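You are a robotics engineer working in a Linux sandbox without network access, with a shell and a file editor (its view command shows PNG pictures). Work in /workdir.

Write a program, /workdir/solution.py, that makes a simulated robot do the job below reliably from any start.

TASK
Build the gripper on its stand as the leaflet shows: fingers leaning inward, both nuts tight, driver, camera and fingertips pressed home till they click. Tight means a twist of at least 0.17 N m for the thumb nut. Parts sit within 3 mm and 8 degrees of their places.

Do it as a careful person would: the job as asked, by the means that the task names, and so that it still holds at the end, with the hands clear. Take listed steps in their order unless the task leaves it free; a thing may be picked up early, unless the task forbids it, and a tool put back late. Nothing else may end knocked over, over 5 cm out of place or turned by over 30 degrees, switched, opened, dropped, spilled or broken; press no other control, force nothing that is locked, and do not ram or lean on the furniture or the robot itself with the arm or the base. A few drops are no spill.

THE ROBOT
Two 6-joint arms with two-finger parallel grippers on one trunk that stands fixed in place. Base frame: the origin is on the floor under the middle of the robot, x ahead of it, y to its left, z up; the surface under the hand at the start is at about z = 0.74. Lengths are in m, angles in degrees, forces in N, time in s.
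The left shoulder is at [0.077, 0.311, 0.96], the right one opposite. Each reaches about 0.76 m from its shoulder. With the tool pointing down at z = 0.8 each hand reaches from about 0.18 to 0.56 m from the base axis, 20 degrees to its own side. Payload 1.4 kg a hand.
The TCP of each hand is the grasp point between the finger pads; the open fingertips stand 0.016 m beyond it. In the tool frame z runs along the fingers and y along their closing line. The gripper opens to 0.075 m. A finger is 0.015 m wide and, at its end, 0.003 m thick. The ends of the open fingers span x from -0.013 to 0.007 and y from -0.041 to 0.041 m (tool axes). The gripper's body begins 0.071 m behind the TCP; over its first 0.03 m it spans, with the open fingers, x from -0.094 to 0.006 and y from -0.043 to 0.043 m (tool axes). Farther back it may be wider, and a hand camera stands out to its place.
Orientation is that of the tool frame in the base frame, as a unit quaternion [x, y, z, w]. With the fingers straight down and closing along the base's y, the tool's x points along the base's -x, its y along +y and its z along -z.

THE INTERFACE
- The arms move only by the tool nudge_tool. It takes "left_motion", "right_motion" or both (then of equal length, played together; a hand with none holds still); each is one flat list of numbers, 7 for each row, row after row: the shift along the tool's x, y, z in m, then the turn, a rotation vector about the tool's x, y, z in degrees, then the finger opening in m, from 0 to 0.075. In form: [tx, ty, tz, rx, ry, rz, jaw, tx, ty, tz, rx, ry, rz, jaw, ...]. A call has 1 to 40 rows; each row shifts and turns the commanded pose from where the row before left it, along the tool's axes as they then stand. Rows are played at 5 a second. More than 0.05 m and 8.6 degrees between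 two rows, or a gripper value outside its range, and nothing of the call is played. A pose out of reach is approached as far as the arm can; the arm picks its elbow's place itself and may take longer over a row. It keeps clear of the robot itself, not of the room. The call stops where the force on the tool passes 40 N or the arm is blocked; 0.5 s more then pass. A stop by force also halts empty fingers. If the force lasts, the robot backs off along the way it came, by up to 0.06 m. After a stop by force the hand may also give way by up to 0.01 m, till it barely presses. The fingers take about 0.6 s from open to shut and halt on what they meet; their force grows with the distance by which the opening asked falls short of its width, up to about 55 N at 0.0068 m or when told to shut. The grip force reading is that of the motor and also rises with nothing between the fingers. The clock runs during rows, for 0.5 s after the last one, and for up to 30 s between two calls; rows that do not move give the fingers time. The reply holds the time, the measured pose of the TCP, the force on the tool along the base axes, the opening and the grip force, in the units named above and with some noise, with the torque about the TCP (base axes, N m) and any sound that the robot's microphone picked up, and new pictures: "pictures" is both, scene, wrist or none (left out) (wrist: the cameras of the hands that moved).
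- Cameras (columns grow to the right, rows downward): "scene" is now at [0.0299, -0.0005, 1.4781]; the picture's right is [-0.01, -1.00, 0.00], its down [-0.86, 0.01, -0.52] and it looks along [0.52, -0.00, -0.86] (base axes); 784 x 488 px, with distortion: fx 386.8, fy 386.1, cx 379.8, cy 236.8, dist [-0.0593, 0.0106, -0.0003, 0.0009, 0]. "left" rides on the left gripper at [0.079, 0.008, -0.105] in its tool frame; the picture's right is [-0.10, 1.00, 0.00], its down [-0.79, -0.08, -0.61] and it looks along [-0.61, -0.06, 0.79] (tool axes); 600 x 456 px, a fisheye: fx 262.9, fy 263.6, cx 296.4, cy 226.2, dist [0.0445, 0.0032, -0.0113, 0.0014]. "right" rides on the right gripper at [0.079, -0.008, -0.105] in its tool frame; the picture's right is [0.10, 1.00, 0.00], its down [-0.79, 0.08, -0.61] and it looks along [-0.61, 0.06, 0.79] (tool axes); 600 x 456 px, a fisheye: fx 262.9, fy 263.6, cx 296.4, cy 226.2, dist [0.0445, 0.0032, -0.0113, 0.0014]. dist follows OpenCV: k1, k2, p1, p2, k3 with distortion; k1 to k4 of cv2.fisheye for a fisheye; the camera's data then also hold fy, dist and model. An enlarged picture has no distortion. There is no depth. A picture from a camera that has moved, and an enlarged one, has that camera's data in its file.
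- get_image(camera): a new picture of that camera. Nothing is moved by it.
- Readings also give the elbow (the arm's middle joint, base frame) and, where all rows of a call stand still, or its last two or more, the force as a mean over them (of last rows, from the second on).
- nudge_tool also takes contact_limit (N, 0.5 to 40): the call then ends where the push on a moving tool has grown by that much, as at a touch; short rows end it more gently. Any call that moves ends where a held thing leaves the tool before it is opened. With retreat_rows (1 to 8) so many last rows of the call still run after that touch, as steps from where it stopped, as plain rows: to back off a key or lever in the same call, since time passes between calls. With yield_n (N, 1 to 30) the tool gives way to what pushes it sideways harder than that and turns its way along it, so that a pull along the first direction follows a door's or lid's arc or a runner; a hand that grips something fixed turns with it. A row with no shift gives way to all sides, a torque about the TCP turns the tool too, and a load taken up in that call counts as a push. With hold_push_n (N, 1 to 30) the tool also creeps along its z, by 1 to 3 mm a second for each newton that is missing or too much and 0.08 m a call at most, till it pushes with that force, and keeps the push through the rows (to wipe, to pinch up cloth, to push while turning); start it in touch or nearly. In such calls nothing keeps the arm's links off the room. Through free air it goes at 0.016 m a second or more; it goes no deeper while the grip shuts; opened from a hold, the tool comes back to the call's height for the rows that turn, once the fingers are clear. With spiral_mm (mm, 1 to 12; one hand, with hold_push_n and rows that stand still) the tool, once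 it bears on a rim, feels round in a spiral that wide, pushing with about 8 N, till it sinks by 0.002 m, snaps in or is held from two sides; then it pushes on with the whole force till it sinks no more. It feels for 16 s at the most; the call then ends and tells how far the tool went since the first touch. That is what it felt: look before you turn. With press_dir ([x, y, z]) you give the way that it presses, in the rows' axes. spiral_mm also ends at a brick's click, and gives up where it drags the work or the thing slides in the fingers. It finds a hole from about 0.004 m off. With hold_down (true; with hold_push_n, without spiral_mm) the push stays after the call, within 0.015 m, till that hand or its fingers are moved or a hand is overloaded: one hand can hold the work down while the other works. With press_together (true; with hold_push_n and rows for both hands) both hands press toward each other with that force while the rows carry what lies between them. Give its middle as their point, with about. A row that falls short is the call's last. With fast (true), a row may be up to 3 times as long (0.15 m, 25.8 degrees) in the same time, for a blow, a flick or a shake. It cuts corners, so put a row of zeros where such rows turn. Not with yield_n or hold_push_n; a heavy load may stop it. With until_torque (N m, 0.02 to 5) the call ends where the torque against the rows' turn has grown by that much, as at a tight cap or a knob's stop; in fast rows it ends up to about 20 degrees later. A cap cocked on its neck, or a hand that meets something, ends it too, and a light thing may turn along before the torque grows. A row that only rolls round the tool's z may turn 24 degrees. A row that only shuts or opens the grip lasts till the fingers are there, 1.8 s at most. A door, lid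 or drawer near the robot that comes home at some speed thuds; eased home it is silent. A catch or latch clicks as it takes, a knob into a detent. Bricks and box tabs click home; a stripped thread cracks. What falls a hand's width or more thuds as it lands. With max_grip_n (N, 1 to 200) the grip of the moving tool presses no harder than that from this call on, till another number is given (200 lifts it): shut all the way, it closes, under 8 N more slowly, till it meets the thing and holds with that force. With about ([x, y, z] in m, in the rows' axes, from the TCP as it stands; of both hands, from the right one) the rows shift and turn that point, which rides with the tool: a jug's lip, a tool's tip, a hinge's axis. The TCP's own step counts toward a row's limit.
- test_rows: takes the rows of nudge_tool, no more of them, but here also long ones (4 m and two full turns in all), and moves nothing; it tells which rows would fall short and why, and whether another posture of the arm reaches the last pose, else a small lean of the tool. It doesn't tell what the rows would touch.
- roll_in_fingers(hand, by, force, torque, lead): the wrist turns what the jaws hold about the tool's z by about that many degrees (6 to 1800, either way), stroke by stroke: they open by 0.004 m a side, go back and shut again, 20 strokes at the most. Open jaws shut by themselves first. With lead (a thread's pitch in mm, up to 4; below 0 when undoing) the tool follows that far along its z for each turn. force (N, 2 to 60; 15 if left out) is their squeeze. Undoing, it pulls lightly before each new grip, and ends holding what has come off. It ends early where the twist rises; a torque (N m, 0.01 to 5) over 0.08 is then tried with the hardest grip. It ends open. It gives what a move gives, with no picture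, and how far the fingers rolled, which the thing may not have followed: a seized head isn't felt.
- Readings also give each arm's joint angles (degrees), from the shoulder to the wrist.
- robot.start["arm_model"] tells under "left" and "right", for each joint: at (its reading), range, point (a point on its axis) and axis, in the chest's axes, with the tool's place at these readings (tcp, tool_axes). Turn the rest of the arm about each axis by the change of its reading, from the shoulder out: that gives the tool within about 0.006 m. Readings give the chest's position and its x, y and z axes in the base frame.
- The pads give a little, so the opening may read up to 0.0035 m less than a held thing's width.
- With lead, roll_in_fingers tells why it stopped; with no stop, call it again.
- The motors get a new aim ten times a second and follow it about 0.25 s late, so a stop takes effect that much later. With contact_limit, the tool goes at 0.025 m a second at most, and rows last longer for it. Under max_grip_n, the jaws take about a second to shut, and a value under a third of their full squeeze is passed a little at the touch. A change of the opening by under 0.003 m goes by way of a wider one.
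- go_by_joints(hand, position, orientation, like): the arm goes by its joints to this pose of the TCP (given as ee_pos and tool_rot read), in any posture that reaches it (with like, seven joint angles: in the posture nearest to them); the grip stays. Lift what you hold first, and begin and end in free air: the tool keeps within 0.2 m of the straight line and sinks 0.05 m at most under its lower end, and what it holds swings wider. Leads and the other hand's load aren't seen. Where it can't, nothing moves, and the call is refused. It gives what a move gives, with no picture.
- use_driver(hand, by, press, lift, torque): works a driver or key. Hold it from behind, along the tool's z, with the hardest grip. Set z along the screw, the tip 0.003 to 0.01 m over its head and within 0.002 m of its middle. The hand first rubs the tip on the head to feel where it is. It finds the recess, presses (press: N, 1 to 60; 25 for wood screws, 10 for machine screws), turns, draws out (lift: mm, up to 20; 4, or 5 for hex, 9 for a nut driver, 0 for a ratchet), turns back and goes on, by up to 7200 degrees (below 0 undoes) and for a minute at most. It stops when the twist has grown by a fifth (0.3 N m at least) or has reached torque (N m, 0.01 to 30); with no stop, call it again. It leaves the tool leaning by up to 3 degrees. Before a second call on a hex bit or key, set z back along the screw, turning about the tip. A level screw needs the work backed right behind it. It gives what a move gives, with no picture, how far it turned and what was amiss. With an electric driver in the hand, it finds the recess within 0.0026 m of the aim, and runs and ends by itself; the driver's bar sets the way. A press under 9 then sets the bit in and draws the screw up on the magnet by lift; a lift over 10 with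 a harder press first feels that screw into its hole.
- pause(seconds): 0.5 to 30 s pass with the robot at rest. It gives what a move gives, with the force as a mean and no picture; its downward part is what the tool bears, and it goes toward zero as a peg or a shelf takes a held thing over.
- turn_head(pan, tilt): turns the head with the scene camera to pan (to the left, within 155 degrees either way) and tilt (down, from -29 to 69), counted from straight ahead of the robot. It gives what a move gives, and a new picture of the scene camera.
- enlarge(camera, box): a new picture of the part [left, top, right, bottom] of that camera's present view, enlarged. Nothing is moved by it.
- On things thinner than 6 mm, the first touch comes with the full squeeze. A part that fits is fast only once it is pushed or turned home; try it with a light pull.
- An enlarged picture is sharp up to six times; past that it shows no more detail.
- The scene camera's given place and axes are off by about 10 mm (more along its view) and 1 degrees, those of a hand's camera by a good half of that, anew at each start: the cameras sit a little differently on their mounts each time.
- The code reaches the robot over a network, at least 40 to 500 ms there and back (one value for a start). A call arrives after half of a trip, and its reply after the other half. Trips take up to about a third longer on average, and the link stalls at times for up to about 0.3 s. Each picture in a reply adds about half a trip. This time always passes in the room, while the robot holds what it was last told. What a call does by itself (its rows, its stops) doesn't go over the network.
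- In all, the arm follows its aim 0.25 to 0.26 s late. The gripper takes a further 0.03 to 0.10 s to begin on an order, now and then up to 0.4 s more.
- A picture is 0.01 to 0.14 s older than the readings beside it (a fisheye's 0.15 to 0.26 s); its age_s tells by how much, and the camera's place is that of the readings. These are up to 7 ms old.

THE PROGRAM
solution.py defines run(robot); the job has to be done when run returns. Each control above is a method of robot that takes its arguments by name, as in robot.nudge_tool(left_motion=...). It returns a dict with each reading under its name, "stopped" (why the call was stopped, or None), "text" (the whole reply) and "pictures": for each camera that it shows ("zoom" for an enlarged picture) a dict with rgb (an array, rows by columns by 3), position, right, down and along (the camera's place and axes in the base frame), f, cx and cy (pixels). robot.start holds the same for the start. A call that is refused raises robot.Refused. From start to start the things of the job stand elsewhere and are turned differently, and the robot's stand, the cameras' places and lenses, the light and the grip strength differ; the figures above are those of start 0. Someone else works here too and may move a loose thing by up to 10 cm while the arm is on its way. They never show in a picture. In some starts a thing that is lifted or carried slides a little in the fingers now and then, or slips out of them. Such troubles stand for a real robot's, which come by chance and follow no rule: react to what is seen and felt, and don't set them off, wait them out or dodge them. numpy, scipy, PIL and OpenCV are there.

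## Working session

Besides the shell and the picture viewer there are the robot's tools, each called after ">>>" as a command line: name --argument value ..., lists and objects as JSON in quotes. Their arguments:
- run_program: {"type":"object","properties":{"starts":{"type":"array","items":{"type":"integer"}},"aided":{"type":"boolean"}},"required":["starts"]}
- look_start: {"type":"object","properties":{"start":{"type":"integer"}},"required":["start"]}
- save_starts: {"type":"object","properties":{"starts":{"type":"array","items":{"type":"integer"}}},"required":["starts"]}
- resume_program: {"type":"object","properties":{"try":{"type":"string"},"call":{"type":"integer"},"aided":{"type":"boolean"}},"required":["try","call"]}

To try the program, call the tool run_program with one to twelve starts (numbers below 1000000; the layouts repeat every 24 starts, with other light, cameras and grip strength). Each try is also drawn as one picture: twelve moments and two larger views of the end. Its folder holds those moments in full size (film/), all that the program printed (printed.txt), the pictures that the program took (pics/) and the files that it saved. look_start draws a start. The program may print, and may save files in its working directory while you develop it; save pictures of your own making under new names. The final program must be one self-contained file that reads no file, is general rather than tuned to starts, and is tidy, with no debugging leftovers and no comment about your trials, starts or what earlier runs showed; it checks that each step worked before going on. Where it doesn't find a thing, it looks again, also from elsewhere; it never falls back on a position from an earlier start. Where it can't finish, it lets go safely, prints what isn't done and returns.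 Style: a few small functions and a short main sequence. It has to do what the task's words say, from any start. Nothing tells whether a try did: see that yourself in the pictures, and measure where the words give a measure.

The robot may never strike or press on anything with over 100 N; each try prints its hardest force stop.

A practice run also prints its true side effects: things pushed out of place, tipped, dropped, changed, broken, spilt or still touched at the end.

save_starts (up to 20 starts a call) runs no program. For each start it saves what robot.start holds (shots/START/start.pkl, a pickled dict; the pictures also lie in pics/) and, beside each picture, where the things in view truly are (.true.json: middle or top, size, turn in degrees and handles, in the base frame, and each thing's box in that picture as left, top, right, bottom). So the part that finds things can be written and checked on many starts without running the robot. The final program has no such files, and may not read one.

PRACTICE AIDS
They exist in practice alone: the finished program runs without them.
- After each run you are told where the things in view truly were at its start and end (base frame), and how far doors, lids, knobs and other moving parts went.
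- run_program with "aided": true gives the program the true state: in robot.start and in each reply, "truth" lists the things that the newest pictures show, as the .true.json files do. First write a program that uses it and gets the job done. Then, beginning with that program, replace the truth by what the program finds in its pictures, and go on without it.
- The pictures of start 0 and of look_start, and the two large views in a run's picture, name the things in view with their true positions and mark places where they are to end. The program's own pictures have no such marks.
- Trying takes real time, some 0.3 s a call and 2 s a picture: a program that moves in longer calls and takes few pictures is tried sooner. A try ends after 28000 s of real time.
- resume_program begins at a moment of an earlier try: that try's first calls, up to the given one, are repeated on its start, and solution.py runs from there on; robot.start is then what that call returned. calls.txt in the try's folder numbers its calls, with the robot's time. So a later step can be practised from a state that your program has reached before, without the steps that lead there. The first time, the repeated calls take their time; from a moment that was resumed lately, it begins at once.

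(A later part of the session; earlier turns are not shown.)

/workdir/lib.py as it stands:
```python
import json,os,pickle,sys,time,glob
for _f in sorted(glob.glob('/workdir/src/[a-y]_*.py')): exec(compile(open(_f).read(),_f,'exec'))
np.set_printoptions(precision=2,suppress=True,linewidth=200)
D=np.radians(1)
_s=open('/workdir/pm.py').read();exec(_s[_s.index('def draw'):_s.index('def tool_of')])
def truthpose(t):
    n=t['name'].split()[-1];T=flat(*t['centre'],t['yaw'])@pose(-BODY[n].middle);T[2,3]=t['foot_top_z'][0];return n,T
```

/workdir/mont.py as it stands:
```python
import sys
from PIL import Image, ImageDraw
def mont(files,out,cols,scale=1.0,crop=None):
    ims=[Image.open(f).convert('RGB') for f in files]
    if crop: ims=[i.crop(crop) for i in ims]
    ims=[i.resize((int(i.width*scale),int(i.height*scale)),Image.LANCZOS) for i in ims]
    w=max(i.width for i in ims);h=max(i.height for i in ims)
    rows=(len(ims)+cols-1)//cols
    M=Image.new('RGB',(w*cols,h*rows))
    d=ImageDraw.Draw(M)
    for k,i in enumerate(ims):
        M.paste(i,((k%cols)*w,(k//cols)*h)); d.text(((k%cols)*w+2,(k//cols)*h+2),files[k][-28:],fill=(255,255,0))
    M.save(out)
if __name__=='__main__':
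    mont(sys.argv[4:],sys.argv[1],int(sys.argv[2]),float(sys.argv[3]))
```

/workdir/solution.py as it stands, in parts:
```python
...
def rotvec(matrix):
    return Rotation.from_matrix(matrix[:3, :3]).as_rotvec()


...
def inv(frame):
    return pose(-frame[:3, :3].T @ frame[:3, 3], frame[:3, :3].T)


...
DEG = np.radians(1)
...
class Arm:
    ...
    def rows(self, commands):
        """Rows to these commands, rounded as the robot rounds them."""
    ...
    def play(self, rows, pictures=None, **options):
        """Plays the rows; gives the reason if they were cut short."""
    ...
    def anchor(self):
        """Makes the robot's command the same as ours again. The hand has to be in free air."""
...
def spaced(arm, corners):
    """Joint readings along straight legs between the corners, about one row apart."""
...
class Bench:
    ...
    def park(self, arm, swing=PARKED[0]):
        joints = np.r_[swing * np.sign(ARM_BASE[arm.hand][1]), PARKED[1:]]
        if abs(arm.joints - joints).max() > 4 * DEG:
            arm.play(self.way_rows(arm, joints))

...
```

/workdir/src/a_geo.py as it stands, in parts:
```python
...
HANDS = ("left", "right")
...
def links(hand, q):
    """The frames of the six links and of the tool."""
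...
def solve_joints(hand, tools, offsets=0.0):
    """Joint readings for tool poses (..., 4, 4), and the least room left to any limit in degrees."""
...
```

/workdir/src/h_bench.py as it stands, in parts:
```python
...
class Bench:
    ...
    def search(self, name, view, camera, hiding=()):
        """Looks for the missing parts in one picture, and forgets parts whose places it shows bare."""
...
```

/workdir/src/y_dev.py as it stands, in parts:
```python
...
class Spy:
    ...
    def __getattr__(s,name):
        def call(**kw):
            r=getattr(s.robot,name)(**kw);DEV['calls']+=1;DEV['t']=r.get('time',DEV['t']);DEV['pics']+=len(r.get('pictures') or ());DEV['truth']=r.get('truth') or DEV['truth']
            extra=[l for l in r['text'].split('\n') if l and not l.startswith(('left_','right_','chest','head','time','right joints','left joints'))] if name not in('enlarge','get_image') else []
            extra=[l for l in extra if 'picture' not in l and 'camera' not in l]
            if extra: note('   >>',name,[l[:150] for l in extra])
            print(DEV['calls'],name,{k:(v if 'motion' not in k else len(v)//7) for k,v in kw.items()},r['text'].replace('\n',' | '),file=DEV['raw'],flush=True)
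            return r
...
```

View /workdir/tmp/m.png

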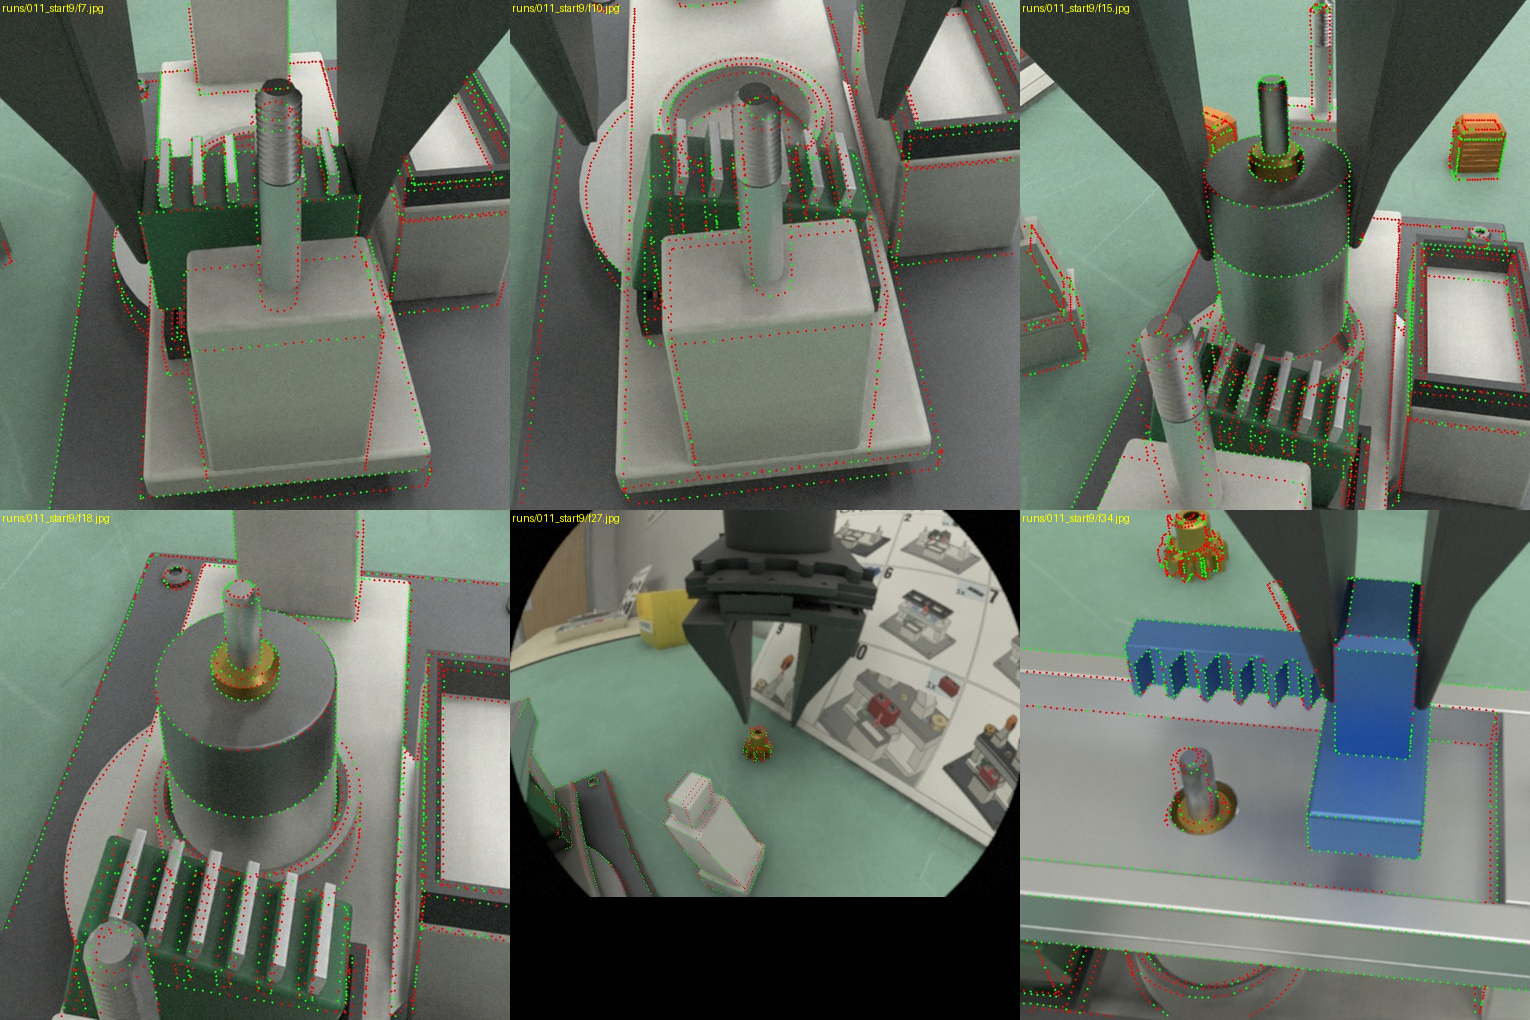

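```bash
cd /workdir && cat > t15.py <<'E'
exec(open('lib.py').read())
import re
for s in (2,3,7,9):
    R=f'runs/011_start{s}';fx=pickle.load(open(R+'/fix.pkl','rb'));raw=open(R+'/raw.txt').read().split('\n')
    for h in HANDS:
        tab={}
        for l in raw:
            m=[re.search(h+'_'+k+r': (\[[^\]]*\])',l) for k in('ee_pos','ft_force','wrist_torque')]
            if all(m): p,F,M=[eval(x[1]) for x in m];tab[tuple(p)+tuple(F)]=np.r_[F,M]
        X=[];Y=[]
        for f in fx:
            if f['hand']!=h: continue
            W=tab.get(tuple(f['reading'][:3,3])+tuple(f['F']))
            if W is None: continue
            L=links(h,f['q']);ax=[2,1,1,1,2,0];p=L[-1][:3,3]
            J=np.array([np.r_[np.cross(L[i][:3,ax[i]],p-L[i][:3,3]),L[i][:3,ax[i]]] for i in range(6)])
            X.append(solve_joints(h,f['cmd'])[0]-solve_joints(h,f['reading'])[0]);Y.append(-J@W)
        X=np.array(X);Y=np.array(Y);k=(abs(X).max(1)<2*D)
        if k.sum()>8:print(s,h,k.sum(),'K',np.array([np.polyfit(X[k,j],Y[k,j],1)[0] for j in range(6)]),'r',np.array([np.corrcoef(X[k,j],Y[k,j])[0,1] for j in range(6)]),'tau sd',Y[k].std(0),'lagmean',X[k].mean(0)/D)
E
python t15.py; for s in 2 3 7; do echo == $s; grep -E "=====|TROUBLE|>>|SEAT|put 2|put 4|tight|Error|missing" runs/011_start$s/out.txt | sed -e 's/the force on the tool changed by as much.*/CL/' -e 's/ lag.*F/ F/'| cut -c1-170; done
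```

```text
2 left 45 K [ 93.27   0.21 -18.46   0.99   7.18 -10.17] r [ 0.32  0.   -0.13  0.01  0.39 -0.36] tau sd [0.45 1.3  1.97 1.9  0.14 0.26] lagmean [ 0.03  0.11 -0.19 -0.17  0.03 -0.06]
3 left 9 K [ 47.44 125.6    0.16  11.83  -3.96   1.31] r [ 0.56  0.8   0.    0.2  -0.31  0.23] tau sd [0.22 1.18 0.61 0.21 0.13 0.06] lagmean [ 0.64  0.63 -0.89  0.   -0.41 -0.23]
3 right 28 K [ 13.62  14.63  -0.43 -25.13   2.55   6.27] r [ 0.3   0.16 -0.   -0.2   0.18  0.27] tau sd [0.34 1.06 1.55 1.22 0.1  0.2 ] lagmean [-0.01 -0.02  0.17 -0.3   0.22 -0.09]
7 left 29 K [ 56.05  73.67 -31.88 -45.98   5.81   0.33] r [ 0.25  0.44 -0.21 -0.33  0.36  0.02] tau sd [0.32 1.03 1.49 1.41 0.11 0.18] lagmean [-0.03  0.05 -0.07 -0.22 -0.11  0.1 ]
7 right 12 K [ 6.27 33.   -7.35  9.28 -2.55  6.03] r [ 0.19  0.46 -0.09  0.13 -0.13  0.32] tau sd [0.21 0.77 1.21 0.94 0.08 0.12] lagmean [ 0.34 -0.2   0.49 -0.5  -0.35 -0.35]
9 left 29 K [ 31.41  46.97 -34.09  10.51   6.    14.2 ] r [ 0.51  0.41 -0.28  0.07  0.36  0.49] tau sd [0.31 1.16 1.75 1.74 0.12 0.24] lagmean [ 0.14  0.18 -0.04 -0.6  -0.24  0.13]
9 right 17 K [  2.75  21.79  31.78 -65.51  -5.19   7.27] r [ 0.07  0.19  0.31 -0.38 -0.29  0.46] tau sd [0.29 0.92 0.99 0.9  0.1  0.11] lagmean [ 0.02  0.23 -0.52 -0.09 -0.01 -0.06]
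== 2
[23 22s] missing []
[23 22s] ===== driver True left 25 [ 0. 12. 25.] 16.00 2.89
[33 45s] put 2 [ 1.65 0.7 13.62] [-0.02 -0.46 0.12] F [-6.2 4.1 0.5] w 15.20
[34 48s] >> nudge_tool ["stopped in row 10 (left hand): CL
[36 52s] >> nudge_tool ["stopped in row 11 (left hand): CL
[36 52s] put 4 [2.01 2.5 8. ] [ 1.05 -0.31 0.45] F [-6.7 5.3 2.8] w 15.20
[39 55s] SEAT driver 0.54 [ 0.18 0.87 -0.12] [ 1.7 -0. 0.2]
[39 55s] ===== motor True left 10 [ 0. 0. 28.] 32.00 0.00
[41 58s] >> nudge_tool ['stops so far: 1, the hardest at 44 N', 'stopped in row 5 (left hand): the force on the tool passed its limit at 44 N (the readings are from after
[41 58s] TROUBLE the arm was stopped on its way: stopped in row 5 (left hand): the force on the tool passed its limit at 44 N (the readings are from after the stop); the 
[42 60s] >> go_by_joints ['stops so far: 1, the hardest at 44 N']
[43 64s] >> nudge_tool ['stops so far: 1, the hardest at 44 N']
[44 64s] ===== motor True left 10 [ 0. 0. 28.] 32.00 0.00
[45 70s] >> nudge_tool ['stops so far: 1, the hardest at 44 N']
[46 72s] >> nudge_tool ['stops so far: 1, the hardest at 44 N']
[47 75s] >> nudge_tool ['stops so far: 1, the hardest at 44 N']
[48 76s] >> nudge_tool ['stops so far: 1, the hardest at 44 N']
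[49 78s] >> nudge_tool ['stops so far: 1, the hardest at 44 N']
[50 83s] >> nudge_tool ['stops so far: 1, the hardest at 44 N']
[52 87s] >> nudge_tool ['stops so far: 1, the hardest at 44 N']
[54 90s] >> nudge_tool ['stops so far: 1, the hardest at 44 N']
[54 90s] put 2 [ 0.04 0.21 15.84] [ 0.02 -0.25 0.08] F [ 4.7 -3.9 -3.6] w 31.10
[55 90s] >> nudge_tool ['stops so far: 1, the hardest at 44 N', "stopped in row 2 (left hand): CL
[57 92s] >> nudge_tool ['stops so far: 1, the hardest at 44 N']
[58 95s] >> nudge_tool ['stops so far: 1, the hardest at 44 N']
[59 95s] SEAT motor 0.43 [-0.85 -0.88 -0.02] [-0.66 -0.48 0.3 ]
[59 95s] ===== channel True left 18 [ 0. 0. 11.] 55.70 0.16
[60 97s] >> go_by_joints ['stops so far: 1, the hardest at 44 N']
[61 105s] >> nudge_tool ['stops so far: 1, the hardest at 44 N']
[62 107s] >> nudge_tool ['stops so far: 1, the hardest at 44 N']
[63 108s] >> nudge_tool ['stops so far: 1, the hardest at 44 N']
[64 110s] >> nudge_tool ['stops so far: 1, the hardest at 44 N']
[65 112s] >> nudge_tool ['stops so far: 1, the hardest at 44 N']
[66 119s] >> nudge_tool ['stops so far: 1, the hardest at 44 N']
[68 122s] >> nudge_tool ['stops so far: 1, the hardest at 44 N']
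[70 124s] >> nudge_tool ['stops so far: 1, the hardest at 44 N']
[70 124s] put 2 [ 0.49 -0.04 40.57] [ 0. -0.2 0.04] F [10.1 -6.2 -2. ] w 55.90
[71 126s] >> nudge_tool ['stops so far: 1, the hardest at 44 N', "stopped in row 9 (left hand): CL
[73 128s] >> nudge_tool ['stops so far: 1, the hardest at 44 N']
[74 129s] >> nudge_tool ['stops so far: 1, the hardest at 44 N']
[75 129s] SEAT channel 0.17 [-1.06 2.48 1.45] [1.24 0.89 0.92]
[75 129s] ===== pinion True left 0 [ 0. 0. 19.] 13.10 1.85
[76 139s] >> go_by_joints ['stops so far: 1, the hardest at 44 N']
[77 142s] >> nudge_tool ['stops so far: 1, the hardest at 44 N', 'stopped in row 12 (left hand): the held thing left the tool; the commanded pose is now the measured one'
[77 142s] TROUBLE the arm was stopped on its way: stopped in row 12 (left hand): the held thing left the tool; the commanded pose is now the measured one
[78 144s] >> go_by_joints ['stops so far: 1, the hardest at 44 N']
[79 149s] >> nudge_tool ['stops so far: 1, the hardest at 44 N']
[80 149s] ===== pinion True left 0 [ 0. 0. 19.] 13.10 1.94
[81 161s] >> nudge_tool ['stops so far: 1, the hardest at 44 N']
[82 163s] >> nudge_tool ['stops so far: 1, the hardest at 44 N']
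[83 164s] >> nudge_tool ['stops so far: 1, the hardest at 44 N']
[84 166s] >> nudge_tool ['stops so far: 1, the hardest at 44 N']
[85 168s] >> nudge_tool ['stops so far: 1, the hardest at 44 N']
[86 175s] >> nudge_tool ['stops so far: 1, the hardest at 44 N']
[88 182s] >> nudge_tool ['stops so far: 1, the hardest at 44 N']
[90 184s] >> nudge_tool ['stops so far: 1, the hardest at 44 N']
[90 184s] put 2 [ 1.56 -0.59 22.66] [-0.11 -0.25 -0.46] F [ 3.8 -3.7 0.7] w 11.80
[91 186s] >> nudge_tool ['stops so far: 1, the hardest at 44 N', "stopped in row 4 (left hand): CL
[93 187s] >> nudge_tool ['stops so far: 1, the hardest at 44 N']
[94 189s] >> nudge_tool ['stops so far: 1, the hardest at 44 N']
[95 189s] SEAT pinion 0.74 [-0.48 0.48 -1. ] [-0.12 0.46 1.59]
[95 189s] ===== slider True left 25 [ 0. 0. 23.] 16.00 0.85
[96 196s] >> go_by_joints ['stops so far: 1, the hardest at 44 N']
[97 203s] >> nudge_tool ['stops so far: 1, the hardest at 44 N']
[98 209s] >> nudge_tool ['stops so far: 1, the hardest at 44 N']
[99 211s] >> nudge_tool ['stops so far: 1, the hardest at 44 N']
[100 216s] >> nudge_tool ['stops so far: 1, the hardest at 44 N']
[101 218s] >> nudge_tool ['stops so far: 1, the hardest at 44 N']
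[102 223s] >> nudge_tool ['stops so far: 1, the hardest at 44 N']
[104 230s] >> nudge_tool ['stops so far: 1, the hardest at 44 N']
[106 232s] >> nudge_tool ['stops so far: 1, the hardest at 44 N']
[106 232s] put 2 [ 2.3 -0.99 16.88] [-0.02 -0.66 -0.56] F [ 3.4 -3. 0.8] w 15.20
[107 234s] >> nudge_tool ['stops so far: 1, the hardest at 44 N', "stopped in row 2 (left hand): CL
[109 235s] >> nudge_tool ['stops so far: 1, the hardest at 44 N']
[110 237s] >> nudge_tool ['stops so far: 1, the hardest at 44 N']
[111 237s] SEAT slider 0.15 [-1.35 1.08 -0.08] [-0.28 1.75 0.62]
[111 237s] ===== slider True left 10 [ 0. 0. 23.] 12.00 0.00
[112 244s] >> go_by_joints ['stops so far: 1, the hardest at 44 N']
[113 250s] >> nudge_tool ['stops so far: 1, the hardest at 44 N']
[114 251s] >> nudge_tool ['stops so far: 1, the hardest at 44 N']
[115 254s] >> nudge_tool ['stops so far: 1, the hardest at 44 N']
[116 255s] >> nudge_tool ['stops so far: 1, the hardest at 44 N']
[117 256s] >> nudge_tool ['stops so far: 1, the hardest at 44 N']
[118 261s] >> nudge_tool ['stops so far: 1, the hardest at 44 N']
[120 268s] >> nudge_tool ['stops so far: 1, the hardest at 44 N']
[122 270s] >> nudge_tool ['stops so far: 1, the hardest at 44 N']
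[122 270s] put 2 [-6.54 1.76 8. ] [ 0.51 1.76 -0.2 ] F [10.1 -5.4 -0.3] w 11.10
[123 272s] >> nudge_tool ['stops so far: 1, the hardest at 44 N', "stopped in row 3 (left hand): CL
[125 274s] >> nudge_tool ['stops so far: 1, the hardest at 44 N']
[126 276s] >> nudge_tool ['stops so far: 1, the hardest at 44 N']
[127 276s] SEAT slider 0.12 [ 0.62 -0.73 -1.01] [ 0.95 0.08 -0.39]
[127 276s] ===== cover True right 25 [0. 0. 9.] 56.00 1.89
[128 283s] >> go_by_joints ['stops so far: 1, the hardest at 44 N']
[129 288s] >> nudge_tool ['stops so far: 1, the hardest at 44 N']
[130 293s] >> nudge_tool ['stops so far: 1, the hardest at 44 N']
[131 295s] >> nudge_tool ['stops so far: 1, the hardest at 44 N']
[132 296s] >> nudge_tool ['stops so far: 1, the hardest at 44 N']
[133 299s] >> nudge_tool ['stops so far: 1, the hardest at 44 N']
[134 300s] >> nudge_tool ['stops so far: 1, the hardest at 44 N']
[135 304s] >> nudge_tool ['stops so far: 1, the hardest at 44 N']
[137 311s] >> nudge_tool ['stops so far: 1, the hardest at 44 N']
[139 313s] >> nudge_tool ['stops so far: 1, the hardest at 44 N']
[139 313s] put 2 [-1.34 1.13 25.67] [-0.02 0.2 0.06] F [ 2. 0.4 -3. ] w 55.10
[140 315s] >> nudge_tool ['stops so far: 1, the hardest at 44 N', "stopped in row 4 (right hand): CL
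[142 316s] >> nudge_tool ['stops so far: 1, the hardest at 44 N']
[143 319s] >> nudge_tool ['stops so far: 1, the hardest at 44 N']
[144 319s] SEAT cover 0.40 [ 0.18 -0.2 -0.1 ] [ 1.64 0.29 -0.44]
== 3
[30 33s] missing []
[30 33s] ===== driver True right 18 [ 0. 0. 20.] 40.00 1.19
[40 64s] put 2 [ 1. 0.19 11.54] [-0.22 -0.1 0.21] F [-8.7 -3.6 0. ] w 39.00
[41 67s] >> nudge_tool ['heard: snap', "stopped in row 10 (right hand): CL
[43 71s] put 4 [-1.43 -0.31 -2.55] [-0.03 0.36 0.28] F [ 0.1 -0.2 19.3] w 39.00
[46 76s] SEAT driver 0.78 [0.5 0.05 0.4 ] [ 0.11 -1.68 0.29]
[46 76s] ===== motor True left 32 [ 0. 0. 28.] 32.00 1.08
[58 113s] put 2 [ 2.06 -0.75 16.15] [-0.13 -0.48 -0.06] F [-3.3 1.6 0. ] w 30.80
[59 116s] >> nudge_tool ["stopped in row 6 (left hand): CL
[63 120s] SEAT motor 0.29 [-0.03 0.11 0.61] [ 0.01 -0.85 0.28]
[63 120s] ===== channel True left 45 [ 0. 0. 11.] 55.70 3.30
[65 128s] >> nudge_tool ['stops so far: 1, the hardest at 56 N', "stopped in row 15 (left hand): the force on the tool passed its limit at 56 N (the readings are from aft
[65 128s] TROUBLE the arm was stopped on its way: stopped in row 15 (left hand): the force on the tool passed its limit at 56 N (the readings are from after the stop) (ha
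[66 131s] >> go_by_joints ['stops so far: 2, the hardest at 86 N', "stopped (left hand): the force on the tool passed its limit at 86 N (the readings are from after the s
[67 133s] >> nudge_tool ["left hand out of reach, approached as far as the arm can: row 1 (row 1: the arm would meet the robot's body; short by 0.023 m and 7.0 degrees)",
[68 133s] ===== channel True left 45 [18. 0. 11.] 55.70 3.30
[69 136s] >> nudge_tool ["left hand out of reach, approached as far as the arm can: row 2 (row 2: the arm would meet the robot's body; short by 0.024 m and 7.0 degrees)",
[70 142s] >> nudge_tool ['stops so far: 2, the hardest at 86 N']
[71 144s] >> nudge_tool ['stops so far: 2, the hardest at 86 N']
[72 149s] >> nudge_tool ['stops so far: 2, the hardest at 86 N']
[73 152s] >> nudge_tool ['stops so far: 2, the hardest at 86 N']
[73 152s] TROUBLE the grip missed the channel
[74 153s] >> go_by_joints ['stops so far: 2, the hardest at 86 N']
[75 157s] >> nudge_tool ['stops so far: 2, the hardest at 86 N']
[76 157s] ===== channel True left 45 [18. 0. 11.] 55.70 3.30
[77 164s] >> nudge_tool ['stops so far: 2, the hardest at 86 N']
[77 164s] TROUBLE the channel is not where it was
[78 172s] >> nudge_tool ['stops so far: 2, the hardest at 86 N']
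[80 172s] ===== pinion True right 18 [ 0. 0. 19.] 13.10 0.24
[81 180s] >> nudge_tool ['stops so far: 2, the hardest at 86 N']
[82 182s] >> nudge_tool ['stops so far: 2, the hardest at 86 N']
[83 184s] >> nudge_tool ['stops so far: 2, the hardest at 86 N']
[84 186s] >> nudge_tool ['stops so far: 2, the hardest at 86 N']
[85 188s] >> nudge_tool ['stops so far: 2, the hardest at 86 N']
[86 192s] >> nudge_tool ['stops so far: 2, the hardest at 86 N']
[88 196s] >> nudge_tool ['stops so far: 2, the hardest at 86 N']
[90 199s] >> nudge_tool ['stops so far: 2, the hardest at 86 N']
[90 199s] put 2 [-0.03 -0.65 18.25] [ 0.31 -0.22 0.37] F [-0.3 -0.5 2.1] w 11.30
[91 202s] >> nudge_tool ['stops so far: 2, the hardest at 86 N', "stopped in row 7 (right hand): CL
[93 204s] >> nudge_tool ['stops so far: 2, the hardest at 86 N']
[94 206s] >> nudge_tool ['stops so far: 2, the hardest at 86 N']
[95 206s] SEAT pinion 0.26 [-0.01 -0.17 0.18] [-0.84 -0.84 -0.06]
[95 206s] ===== slider True right 25 [ 0. 0. 23.] 12.00 0.50
[96 209s] >> go_by_joints ['stops so far: 2, the hardest at 86 N']
[97 214s] >> nudge_tool ['stops so far: 2, the hardest at 86 N']
[98 216s] >> nudge_tool ['stops so far: 2, the hardest at 86 N']
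[99 218s] >> nudge_tool ['stops so far: 2, the hardest at 86 N']
[100 220s] >> nudge_tool ['stops so far: 2, the hardest at 86 N']
[101 222s] >> nudge_tool ['stops so far: 2, the hardest at 86 N']
[102 226s] >> nudge_tool ['stops so far: 2, the hardest at 86 N']
[104 230s] >> nudge_tool ['stops so far: 2, the hardest at 86 N']
[106 232s] >> nudge_tool ['stops so far: 2, the hardest at 86 N']
[106 232s] put 2 [-0.36 1.6 13.58] [0.08 0.19 0.42] F [-1.3 -0.3 2.3] w 11.00
[107 235s] >> nudge_tool ['stops so far: 2, the hardest at 86 N']
[109 238s] >> nudge_tool ['stops so far: 2, the hardest at 86 N']
[110 241s] >> nudge_tool ['stops so far: 2, the hardest at 86 N']
[111 241s] SEAT slider 0.06 [ 0.46 -0.28 1.45] [-0.26 -1.53 1.04]
[111 241s] ===== slider True left 39 [ 0. 0. 23.] 12.00 1.88
[112 247s] >> nudge_tool ['stops so far: 2, the hardest at 86 N']
[113 251s] >> nudge_tool ['stops so far: 2, the hardest at 86 N']
[114 254s] >> nudge_tool ['stops so far: 2, the hardest at 86 N']
[115 256s] >> nudge_tool ['stops so far: 2, the hardest at 86 N']
[116 258s] >> nudge_tool ['stops so far: 2, the hardest at 86 N']
[117 259s] >> nudge_tool ['stops so far: 2, the hardest at 86 N']
[118 265s] >> nudge_tool ['stops so far: 2, the hardest at 86 N']
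[120 273s] >> nudge_tool ['stops so far: 2, the hardest at 86 N']
[122 276s] >> nudge_tool ['stops so far: 2, the hardest at 86 N']
[122 276s] put 2 [-1.38 0.56 13.4 ] [ 0.35 0.38 -0.24] F [-4.1 3.3 1.6] w 11.00
[123 278s] >> nudge_tool ['stops so far: 2, the hardest at 86 N', "stopped in row 5 (left hand): CL
[125 280s] >> nudge_tool ['stops so far: 2, the hardest at 86 N']
[126 282s] >> nudge_tool ['stops so far: 2, the hardest at 86 N']
[127 282s] SEAT slider 0.18 [0.24 0.36 0.25] [ 1.46 -0.88 0.52]
[127 282s] ===== cover True right 18 [0. 0. 9.] 56.00 0.14
[128 289s] >> go_by_joints ['stops so far: 2, the hardest at 86 N']
[129 295s] >> nudge_tool ['stops so far: 2, the hardest at 86 N']
[130 302s] >> nudge_tool ['stops so far: 2, the hardest at 86 N']
[131 304s] >> nudge_tool ['stops so far: 2, the hardest at 86 N']
[132 306s] >> nudge_tool ['stops so far: 2, the hardest at 86 N']
[133 308s] >> nudge_tool ['stops so far: 2, the hardest at 86 N']
[134 310s] >> nudge_tool ['stops so far: 2, the hardest at 86 N']
[135 314s] >> nudge_tool ['stops so far: 2, the hardest at 86 N']
[137 318s] >> nudge_tool ['stops so far: 2, the hardest at 86 N']
[139 320s] >> nudge_tool ['stops so far: 2, the hardest at 86 N']
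[139 320s] put 2 [-0.81 -1.27 27.14] [-0.2 -0.29 -0.19] F [ 9.7 4.5 -1.1] w 55.20
[140 323s] >> nudge_tool ['stops so far: 2, the hardest at 86 N', "stopped in row 10 (right hand): CL
[142 325s] >> nudge_tool ['stops so far: 2, the hardest at 86 N']
[143 327s] >> nudge_tool ['stops so far: 2, the hardest at 86 N']
[144 327s] SEAT cover 0.26 [-0.72 0.52 0.87] [ 0.15 -0.35 0.47]
== 7
[27 21s] missing ['motor']
[27 21s] ===== driver True left 10 [ 0. 0. 20.] 40.00 0.12
[37 44s] put 2 [ 1.13 -0.64 13.74] [ 0.13 0.01 -0.23] F [-2.2 2.4 1.4] w 39.10
[38 46s] >> nudge_tool ["stopped in row 8 (left hand): CL
[40 50s] >> nudge_tool ['heard: snap']
[40 50s] put 4 [-0.4 -0.61 -1.12] [-0.1 -0.33 -0.32] F [ 4.9 -3.4 11.8] w 39.10
[43 54s] SEAT driver 0.80 [-0.08 0.16 0.67] [ 0.19 -0.35 -0.34]
[43 54s] TROUBLE no motor is within reach
[49 62s] TROUBLE no motor is within reach
[53 62s] TROUBLE no motor is within reach
[57 62s] ===== channel True left 18 [ 0. 0. 11.] 55.70 0.14
[67 87s] put 2 [ 0.16 -1.25 39.25] [ 0.06 -0.04 -0.18] F [ 9.6 -9.3 -1. ] w 55.70
[68 89s] >> nudge_tool ["stopped in row 5 (left hand): CL
[72 93s] SEAT channel 0.72 [-0.14 0.19 0.51] [-0.15 0.1 -0.19]
[72 93s] ===== pinion True left 18 [ 0. 0. 19.] 13.10 2.29
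[83 117s] put 2 [ 0.96 0.61 21. ] [-0.27 -0.29 -0.1 ] F [-4.3 2.9 -2.4] w 11.30
[84 119s] >> nudge_tool ["stopped in row 8 (left hand): CL
[88 123s] SEAT pinion 0.36 [ 1.09 -0.08 -1.41] [-0.48 0.2 -0.48]
[88 123s] ===== slider True left 25 [ 0. 0. 23.] 12.00 0.50
[99 145s] put 2 [ 5.5 0.21 14.7 ] [-0.48 -0.91 0.44] F [ 0. -1. 2.4] w 11.00
[100 147s] >> nudge_tool ["stopped in row 4 (left hand): CL
[104 151s] SEAT slider 0.41 [ 0.09 0.66 -0.77] [ 0.51 -0.39 -0.06]
[104 151s] ===== slider True right 10 [ 0. 0. 23.] 16.00 0.35
[116 180s] put 2 [ 0.59 0.24 15.29] [ 0.04 -0.1 0.09] F [-0.4 0.2 1.7] w 15.00
[117 184s] >> nudge_tool ["stopped in row 12 (right hand): CL
[121 188s] SEAT slider 0.75 [ 0.82 -0.67 -0.13] [-0.15 -0.48 -0.32]
[121 188s] ===== cover True right 0 [0. 0. 9.] 56.00 0.96
[132 214s] put 2 [-2.85 -0.88 27.49] [-0.08 0.83 0.09] F [7.6 5.9 1.6] w 55.20
[133 216s] >> nudge_tool ["stopped in row 5 (right hand): CL
[137 219s] SEAT cover 0.17 [ 0.18 0.02 -1.44] [-0.36 0.49 -0.02]
```

```bash
cd /workdir && f(){ grep -E "^$2 " runs/011_start$1/raw.txt | sed -e 's/right_[a-z_ ]*: [^|]*|//g' -e 's/chest[^|]*|//g' | cut -c1-900; }; f 2 41; f 3 65; f 3 66; f 2 77; grep -E "search scene motor" runs/011_start7/out.txt | head -4;  grep -E "^\[7[0-5] " runs/011_start2/out.txt | grep -v '>>' | cut -c1-170; rm -f tmp/m.png; ls runs/011_start3/film | head -20; python mont.py tmp/m.png 3 0.7 runs/011_start2/f{23,24,25}.jpg runs/011_start3/f{16,17,19}.jpg
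```

```text
41 nudge_tool {'left_motion': 9, 'pictures': 'wrist'} time: 58.5 | left_ee_pos: [0.4851, 0.036, 0.8621] | left_tool_rot: [-0.047, 0.969, -0.222, 0.099] | left_ft_force: [5.0, -4.4, 7.4] | left_wrist_torque: [0.15, 0.05, -0.06] | left_width: 0.0477 | left_gripper_force: 0.1 | left_joint angles: [23.5, 43.2, 0.0, 76.1, 38.4, 72.4, 32.6] | left_elbow: [0.2439, 0.2201, 1.152] |         left joints allow a turn about the tool's z of: [150.0, -80.0] |   head pan, tilt: [-5.0, 68.8] | stops so far: 1, the hardest at 44 N | stopped in row 5 (left hand): the force on the tool passed its limit at 44 N (the readings are from after the stop); the commanded pose is now the measured one
65 nudge_tool {'left_motion': 17, 'pictures': 'wrist'} time: 128.0 | left_ee_pos: [0.3582, 0.2781, 0.7965] | left_tool_rot: [0.478, 0.775, -0.141, 0.389] | left_ft_force: [-1.6, 4.9, 11.3] | left_wrist_torque: [-0.77, 0.12, -0.1] | left_width: 0.0707 | left_gripper_force: 0.1 | left_joint angles: [-11.9, 10.9, 0.0, 151.3, -9.4, 47.7, -64.5] | left_elbow: [0.1291, 0.314, 1.2191] |         left joints allow a turn about the tool's z of: [50.0, -200.0] |   head pan, tilt: [-10.9, 63.4] | stops so far: 1, the hardest at 56 N | stopped in row 15 (left hand): the force on the tool passed its limit at 56 N (the readings are from after the stop) (hand on the robot's body); the commanded pose is now the measured one
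66 go_by_joints {'hand': 'left', 'position': [0.3582, 0.2781, 0.7965], 'orientation': [0.4779256883327471, 0.7748795156022575, -0.1409780796127978, 0.38893952460552017]} time: 131.4 | left_ee_pos: [0.2364, 0.2449, 0.766] | left_tool_rot: [0.39, 0.822, -0.31, 0.277] | left_ft_force: [-4.8, 3.1, -4.4] | left_wrist_torque: [-1.58, -0.73, 0.43] | left_width: 0.0718 | left_gripper_force: 0.1 | left_joint angles: [-15.3, 13.8, 0.0, 160.0, 5.0, 40.8, -65.5] | left_elbow: [0.14, 0.322, 1.216] |           head pan, tilt: [-10.9, 63.4] | stops so far: 2, the hardest at 86 N | stopped (left hand): the force on the tool passed its limit at 86 N (the readings are from after the stop) (hand on the robot's body); the commanded pose is now the measured one
77 nudge_tool {'left_motion': 25, 'pictures': 'wrist'} time: 142.5 | left_ee_pos: [0.4045, -0.0232, 0.8659] | left_tool_rot: [0.272, 0.954, -0.107, 0.064] | left_ft_force: [-5.7, 4.7, -0.6] | left_wrist_torque: [0.03, 0.13, 0.03] | left_width: 0.0292 | left_gripper_force: 0.1 | left_joint angles: [39.5, 47.7, 0.0, 62.9, 57.6, 81.8, 8.5] | left_elbow: [0.2261, 0.163, 1.138] |         left joints allow a turn about the tool's z of: [120.0, -110.0] |   head pan, tilt: [-5.0, 68.8] | stops so far: 1, the hardest at 44 N | stopped in row 12 (left hand): the held thing left the tool; the commanded pose is now the measured one
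[16 0s] search scene motor [ 638.94 -225.69 762.4 ] 0.31
[17 0s] search scene motor [648.65 485.15 762.4 ] 0.21
[18 0s] search scene motor [651.07 436.63 762.4 ] 0.24
[25 21s] search scene motor [ 646.22 -371.25 762.4 ] 0.26
[70 124s] put 2 [ 0.49 -0.04 40.57] [ 0. -0.2 0.04] lag [-0.09 -0.06 -0.73 -0.19 -0.64 0.5 ] F [10.1 -6.2 -2. ] w 55.90
[71 126s] put 3 [ 1.33 -1.23 35.04] [-0.04 -0.45 -0.09] lag [ 0.04 0.13 -0.13 -0.53 -0.64 0.55] F [-7.3 4.1 -4.7] w 55.90
[72 126s] fix 24 left zoom 0.69 [ 0.31 1.33 -1.34] [ 0.03 0.05 -0. ]
[72 126s] held 0.75 [ 0.04 -0.01 -0.03] [0. 0.03 0. ]
[72 126s] put 3 [ 1.43 -0.64 36.86] [ 0.02 -0.44 -0.06] lag [ 0.04 0.13 -0.13 -0.53 -0.64 0.55] F [-7.3 4.1 -4.7] w 55.90
[73 128s] put 5 [ 3.27 -0.92 38.36] [-0.04 -0.79 -0.09] lag [ 0.05 -0.04 0.5 -0.64 -0.57 0.53] F [-10.3 5.5 -3.5] w 55.90
[74 129s] fix 25 left fisheye 0.39 [ 0.18 -1.49 0.03] [ 0.03 -0.15 -0.28]
[75 129s] fix 26 left zoom 0.50 [ 0.76 -0.17 0.14] [0.07 0.13 0.09]
[75 129s] SEAT channel 0.17 [-1.06 2.48 1.45] [1.24 0.89 0.92]
[75 129s] ===== pinion True left 0 [ 0. 0. 19.] 13.10 1.85
00_0s.png
01_17s.png
02_33s.png
03_64s.png
04_84s.png
05_113s.png
06_133s.png
07_158s.png
08_183s.png
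09_229s.png
10_270s.png
11_333s.png
```

View /workdir/tmp/m.png

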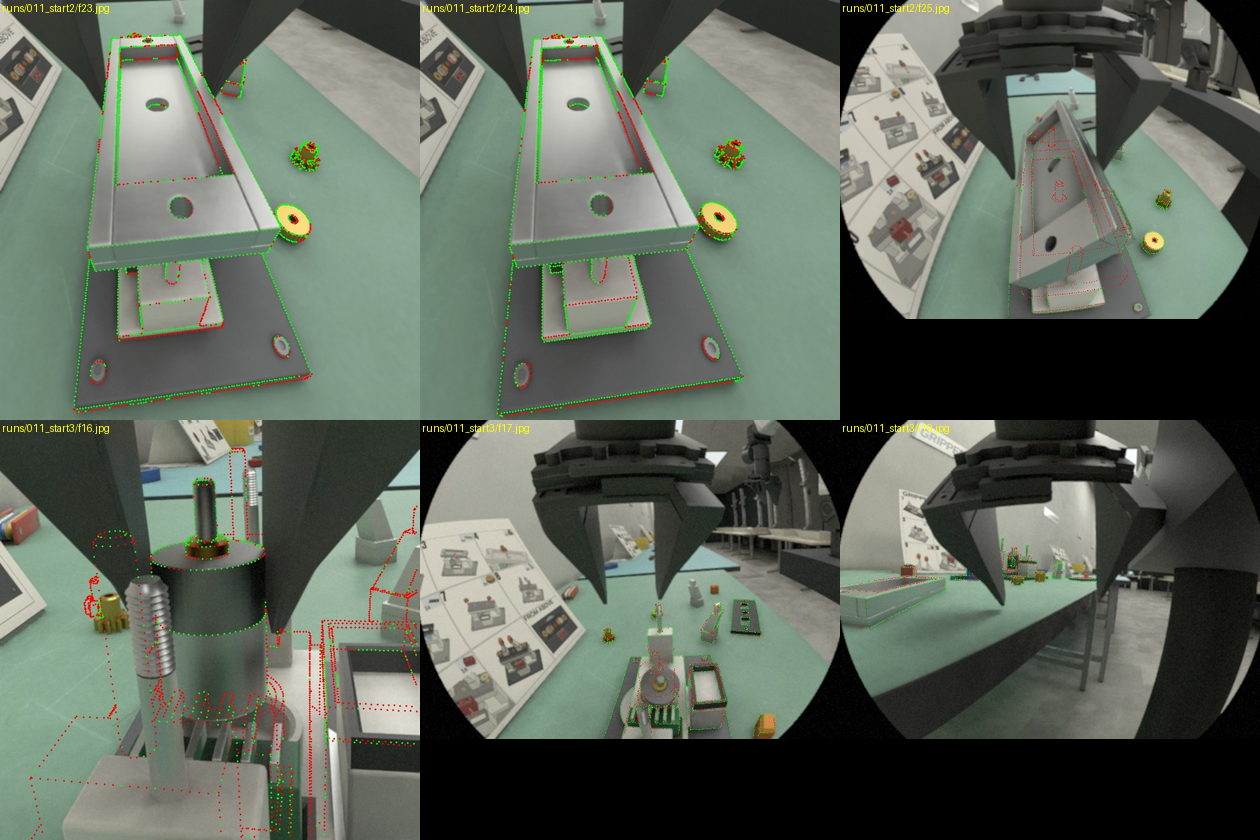

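```bash
cd /workdir && f(){ grep -E "^$2 " runs/011_start$1/raw.txt | sed -e 's/right_[a-z_ ]*: [^|]*|//g' -e 's/chest[^|]*|//g' | cut -c1-330; }; f 3 59; f 3 64; f 3 67;  rm -f tmp/m.png; python mont.py tmp/m.png 3 0.7 runs/011_start3/film/05_113s.png runs/011_start3/film/06_133s.png runs/011_start3/film/07_158s.png runs/011_start3/f15.jpg runs/011_start3/f20.jpg runs/011_start3/f21.jpg
```

```text
59 nudge_tool {'left_motion': 12, 'contact_limit': 6} time: 115.5 | left_ee_pos: [0.4998, -0.0812, 0.8195] | left_tool_rot: [0.597, 0.756, -0.177, 0.201] | left_ft_force: [-0.9, 1.0, -0.4] | left_wrist_torque: [-0.06, -0.03, 0.0] | left_width: 0.0308 | left_gripper_force: 58.0 | left_joint angles: [37.6, 67.7, 0.0, 37.8, 50.4, 6
64 go_by_joints {'hand': 'left', 'position': [0.5088909058606214, -0.07939898760184308, 0.8586358890317347], 'orientation': [0.5990490767827231, 0.754603055388688, -0.16721348632966004, 0.20917476519242068]} time: 123.7 | left_ee_pos: [0.5065, -0.0801, 0.8579] | left_tool_rot: [0.595, 0.757, -0.175, 0.206] | left_ft_force: [-1.0
67 nudge_tool {'left_motion': 20} time: 132.6 | left_ee_pos: [0.2361, 0.245, 0.7663] | left_tool_rot: [0.388, 0.821, -0.312, 0.278] | left_ft_force: [-6.8, 0.1, -10.8] | left_wrist_torque: [-1.74, -1.04, 0.59] | left_width: 0.0718 | left_gripper_force: 0.0 | left_joint angles: [-15.5, 13.8, 0.0, 159.9, 5.2, 40.7, -65.6] | left_e
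```

View /workdir/tmp/m.png

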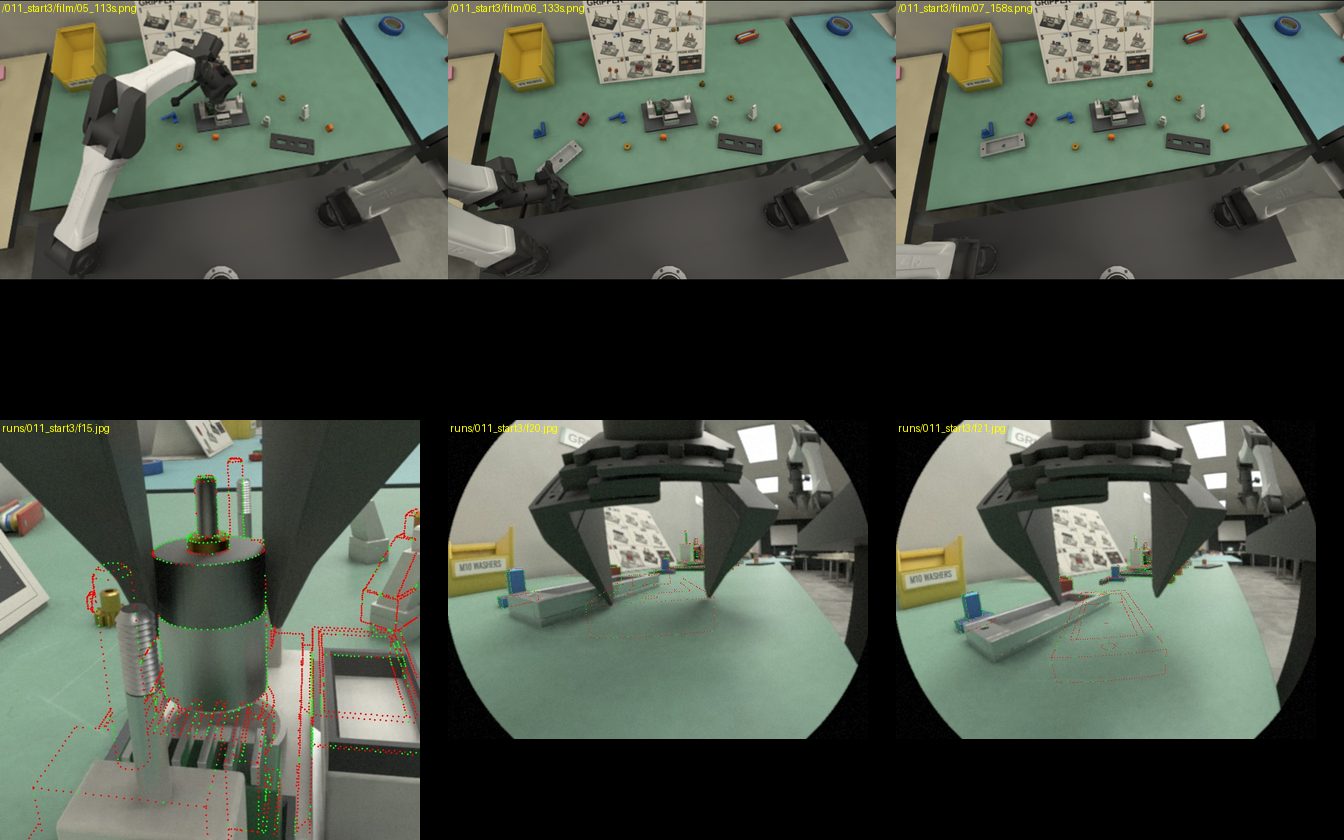

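```bash
cd /workdir && sed -i "s/'right joints','left joints'))/'right joints','left joints','stops so far'))/" src/y_dev.py && cat src/[a-y]_*.py > solution.py && cat >> solution.py <<'E'
def run(robot):
    out=open('map.txt','w');robot=Spy(robot);b=Bench(robot);a=b.arms[0];b.things=[]
    b.park(b.arms[1]);a.anchor()
    def test(q):
        st=inv(a.command)@links('left',np.radians(q))[-1]
        r=robot.robot.test_rows(left_motion=[*map(float,st[:3,3]),*map(float,np.degrees(rotvec(st))),0.07])
        return r['text']
    print(test([12,11,61,-9,-42,64]),file=out);print(test([15,14,70,5,-49,65]),file=out)
    for q2,q3,q4 in ((11,61,-9),(0,10,-9),(0,10,60)):
        print(q2,q3,q4,file=out)
        for q5 in range(-80,81,20):
            print(f'{q5:4d}',''.join('B' if 'body' in t else 'x' if 'short' in t else '.' for t in [test([12,q2,q3,q4,q5,q6]) for q6 in range(-110,111,22)]),file=out,flush=True)
    q=np.array([11.9,4,55,4,-42.3,64.5]);e=np.array([11.9,10.9,61.3,-9.4,-42.3,64.5])
    a.play(a.rows([links('left',x)[-1] for x in spaced(a,[a.joints,np.radians(q)])[1:]]))
    for k in np.arange(0,1.5,.2):
        st=a.play(a.rows([links('left',np.radians(q+(e-q)*k))[-1]]),'scene' if k==1 else None)
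        print(k,st,a.joints/DEG,a.reading[:3,3]*1000,a.reply['left_ft_force'],a.reply['left_wrist_torque'],file=out,flush=True)
        if st: break
E
```

```text
(no output)
```

>>> run_program --starts '[3]' --aided true

```text
start 3: the program ran to its end; ended at 165 s after 311 calls; force stops 0; side effects: none; picture: runs/012_start3/film.png
truly, at the start (base frame, m): gear motor middle [0.606, 0.063, 0.772], turned -32.0 degrees; guide channel middle [0.358, 0.288, 0.748], turned 128.0 degrees; pinion middle [0.588, -0.254, 0.751], turned 10.0 degrees; slotted cover middle [0.314, -0.319, 0.744], turned 70.0 degrees; toothed slider middle [0.483, 0.087, 0.757], turned -76.0 degrees; gripper finger middle [0.412, -0.392, 0.774], turned -149.0 degrees; toothed slider middle [0.49, 0.368, 0.757], turned -171.0 degrees; gripper finger middle [0.404, -0.247, 0.774], turned -37.0 degrees; motor driver middle [0.343, 0.151, 0.756], turned -64.0 degrees; thumb nut middle [0.369, 0.063, 0.747], turned -174.0 degrees; rubber fingertip middle [0.382, -0.063, 0.753], turned 163.0 degrees; thumb nut middle [0.504, -0.343, 0.747], turned 64.0 degrees; rubber fingertip middle [0.347, -0.468, 0.753], turned 94.0 degrees; palm camera middle [0.501, 0.207, 0.754], turned 147.0 degrees
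truly, at the end (base frame, m): gear motor middle [0.606, 0.063, 0.772], turned -32.0 degrees; guide channel middle [0.358, 0.288, 0.748], turned 128.0 degrees; pinion middle [0.588, -0.254, 0.751], turned 10.0 degrees; slotted cover middle [0.314, -0.319, 0.744], turned 70.0 degrees; toothed slider middle [0.483, 0.087, 0.757], turned -76.0 degrees; gripper finger middle [0.412, -0.392, 0.774], turned -149.0 degrees; toothed slider middle [0.49, 0.368, 0.757], turned -171.0 degrees; gripper finger middle [0.404, -0.247, 0.774], turned -37.0 degrees; motor driver middle [0.343, 0.151, 0.756], turned -64.0 degrees; thumb nut middle [0.369, 0.063, 0.747], turned -174.0 degrees; rubber fingertip middle [0.382, -0.063, 0.753], turned 163.0 degrees; thumb nut middle [0.504, -0.343, 0.747], turned 64.0 degrees; rubber fingertip middle [0.347, -0.468, 0.753], turned 94.0 degrees; palm camera middle [0.501, 0.207, 0.754], turned 147.0 degrees
```

```bash
cd /workdir && cut -c1-400 runs/012_start3/map.txt; grep -E "^(64|65|66) " runs/011_start3/calls.txt | cut -c1-1500
```

```text
every row is in reach
left hand would fall short: row 1 (row 1: the arm would meet the robot's body; short by 0.076 m and 18.0 degrees; no clear posture reaches the last pose from here; it does with the tool turned by [-8.0, 7.0, -10.0] degrees about the base axes)
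11 61 -9
 -80 xx.........
 -60 ...........
 -40 ...........
 -20 ...........
   0 ...........
  20 ...........
  40 ...........
  60 ...........
  80 ...........
0 10 -9
 -80 xxxx.......
 -60 xxx........
 -40 xx.........
 -20 x..........
   0 ...........
  20 ...........
  40 ...........
  60 x..........
  80 x.........x
0 10 60
 -80 xxxxxx.....
 -60 xxxxx......
 -40 xxx........
 -20 ...........
   0 ...........
  20 ...........
  40 ...........
  60 .........xx
  80 ........xxx
0.0 None [ 12.    3.9  54.9   4.5 -41.7  63.9] [370.  282.7 835.5] [-1.9, -0.6, -0.1] [0.05, 0.08, 0.03]
0.2 None [ 12.    5.2  56.    2.5 -41.8  63.9] [366.8 282.4 827.3] [-0.3, 0.5, 3.6] [0.02, 0.16, 0.1]
0.4 None [ 12.1   6.4  57.3   0.1 -41.8  64. ] [364.3 282.1 819.7] [0.2, 0.0, 3.1] [0.02, 0.14, 0.09]
0.6000000000000001 None [ 12.1   7.9  58.6  -2.6 -41.8  64. ] [361.4 281.5 811.1] [0.9, 0.8, 2.6] [0.0, 0.12, 0.1]
0.8 None [ 12.1   9.2  59.8  -5.1 -41.8  64.1] [358.4 281.1 803.8] [-1.1, -0.2, 2.2] [0.01, 0.16, 0.07]
1.0 None [ 12.   10.6  61.1  -8.1 -41.8  64.1] [355.2 279.5 796. ] [-1.2, 0.8, 3.7] [0.04, 0.09, 0.06]
1.2000000000000002 None [ 12.1  12.   62.4 -10.9 -41.8  64.1] [351.8 279.4 789. ] [-0.7, 0.3, 3.0] [0.01, 0.12, 0.07]
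1.4000000000000001 None [ 12.   13.1  63.7 -13.3 -41.9  64.1] [348.  277.9 783.1] [0.2, 0.4, 3.2] [0.08, 0.11, 0.03]
64 123.7 s go_by_joints
65 128.0 s nudge_tool
66 131.4 s go_by_joints
```

```bash
cd /workdir && cat > solution.py <<'E'
import re
def run(robot):
    out=open('map.txt','w')
    def p(r): print(r['time'],r['left_ee_pos'],r['left_joint angles'],r['left_ft_force'],r['left_wrist_torque'],r['stopped'],file=out,flush=True)
    p(robot.start);robot.get_image(camera='scene');robot.get_image(camera='left')
    for k in range(3): p(robot.pause(seconds=0.5))
    robot.get_image(camera='scene')
    p(robot.go_by_joints(hand='left',position=robot.start['left_ee_pos'],orientation=robot.start['left_tool_rot'],like=robot.start['left_joint angles']))
E
```

```text
(no output)
```

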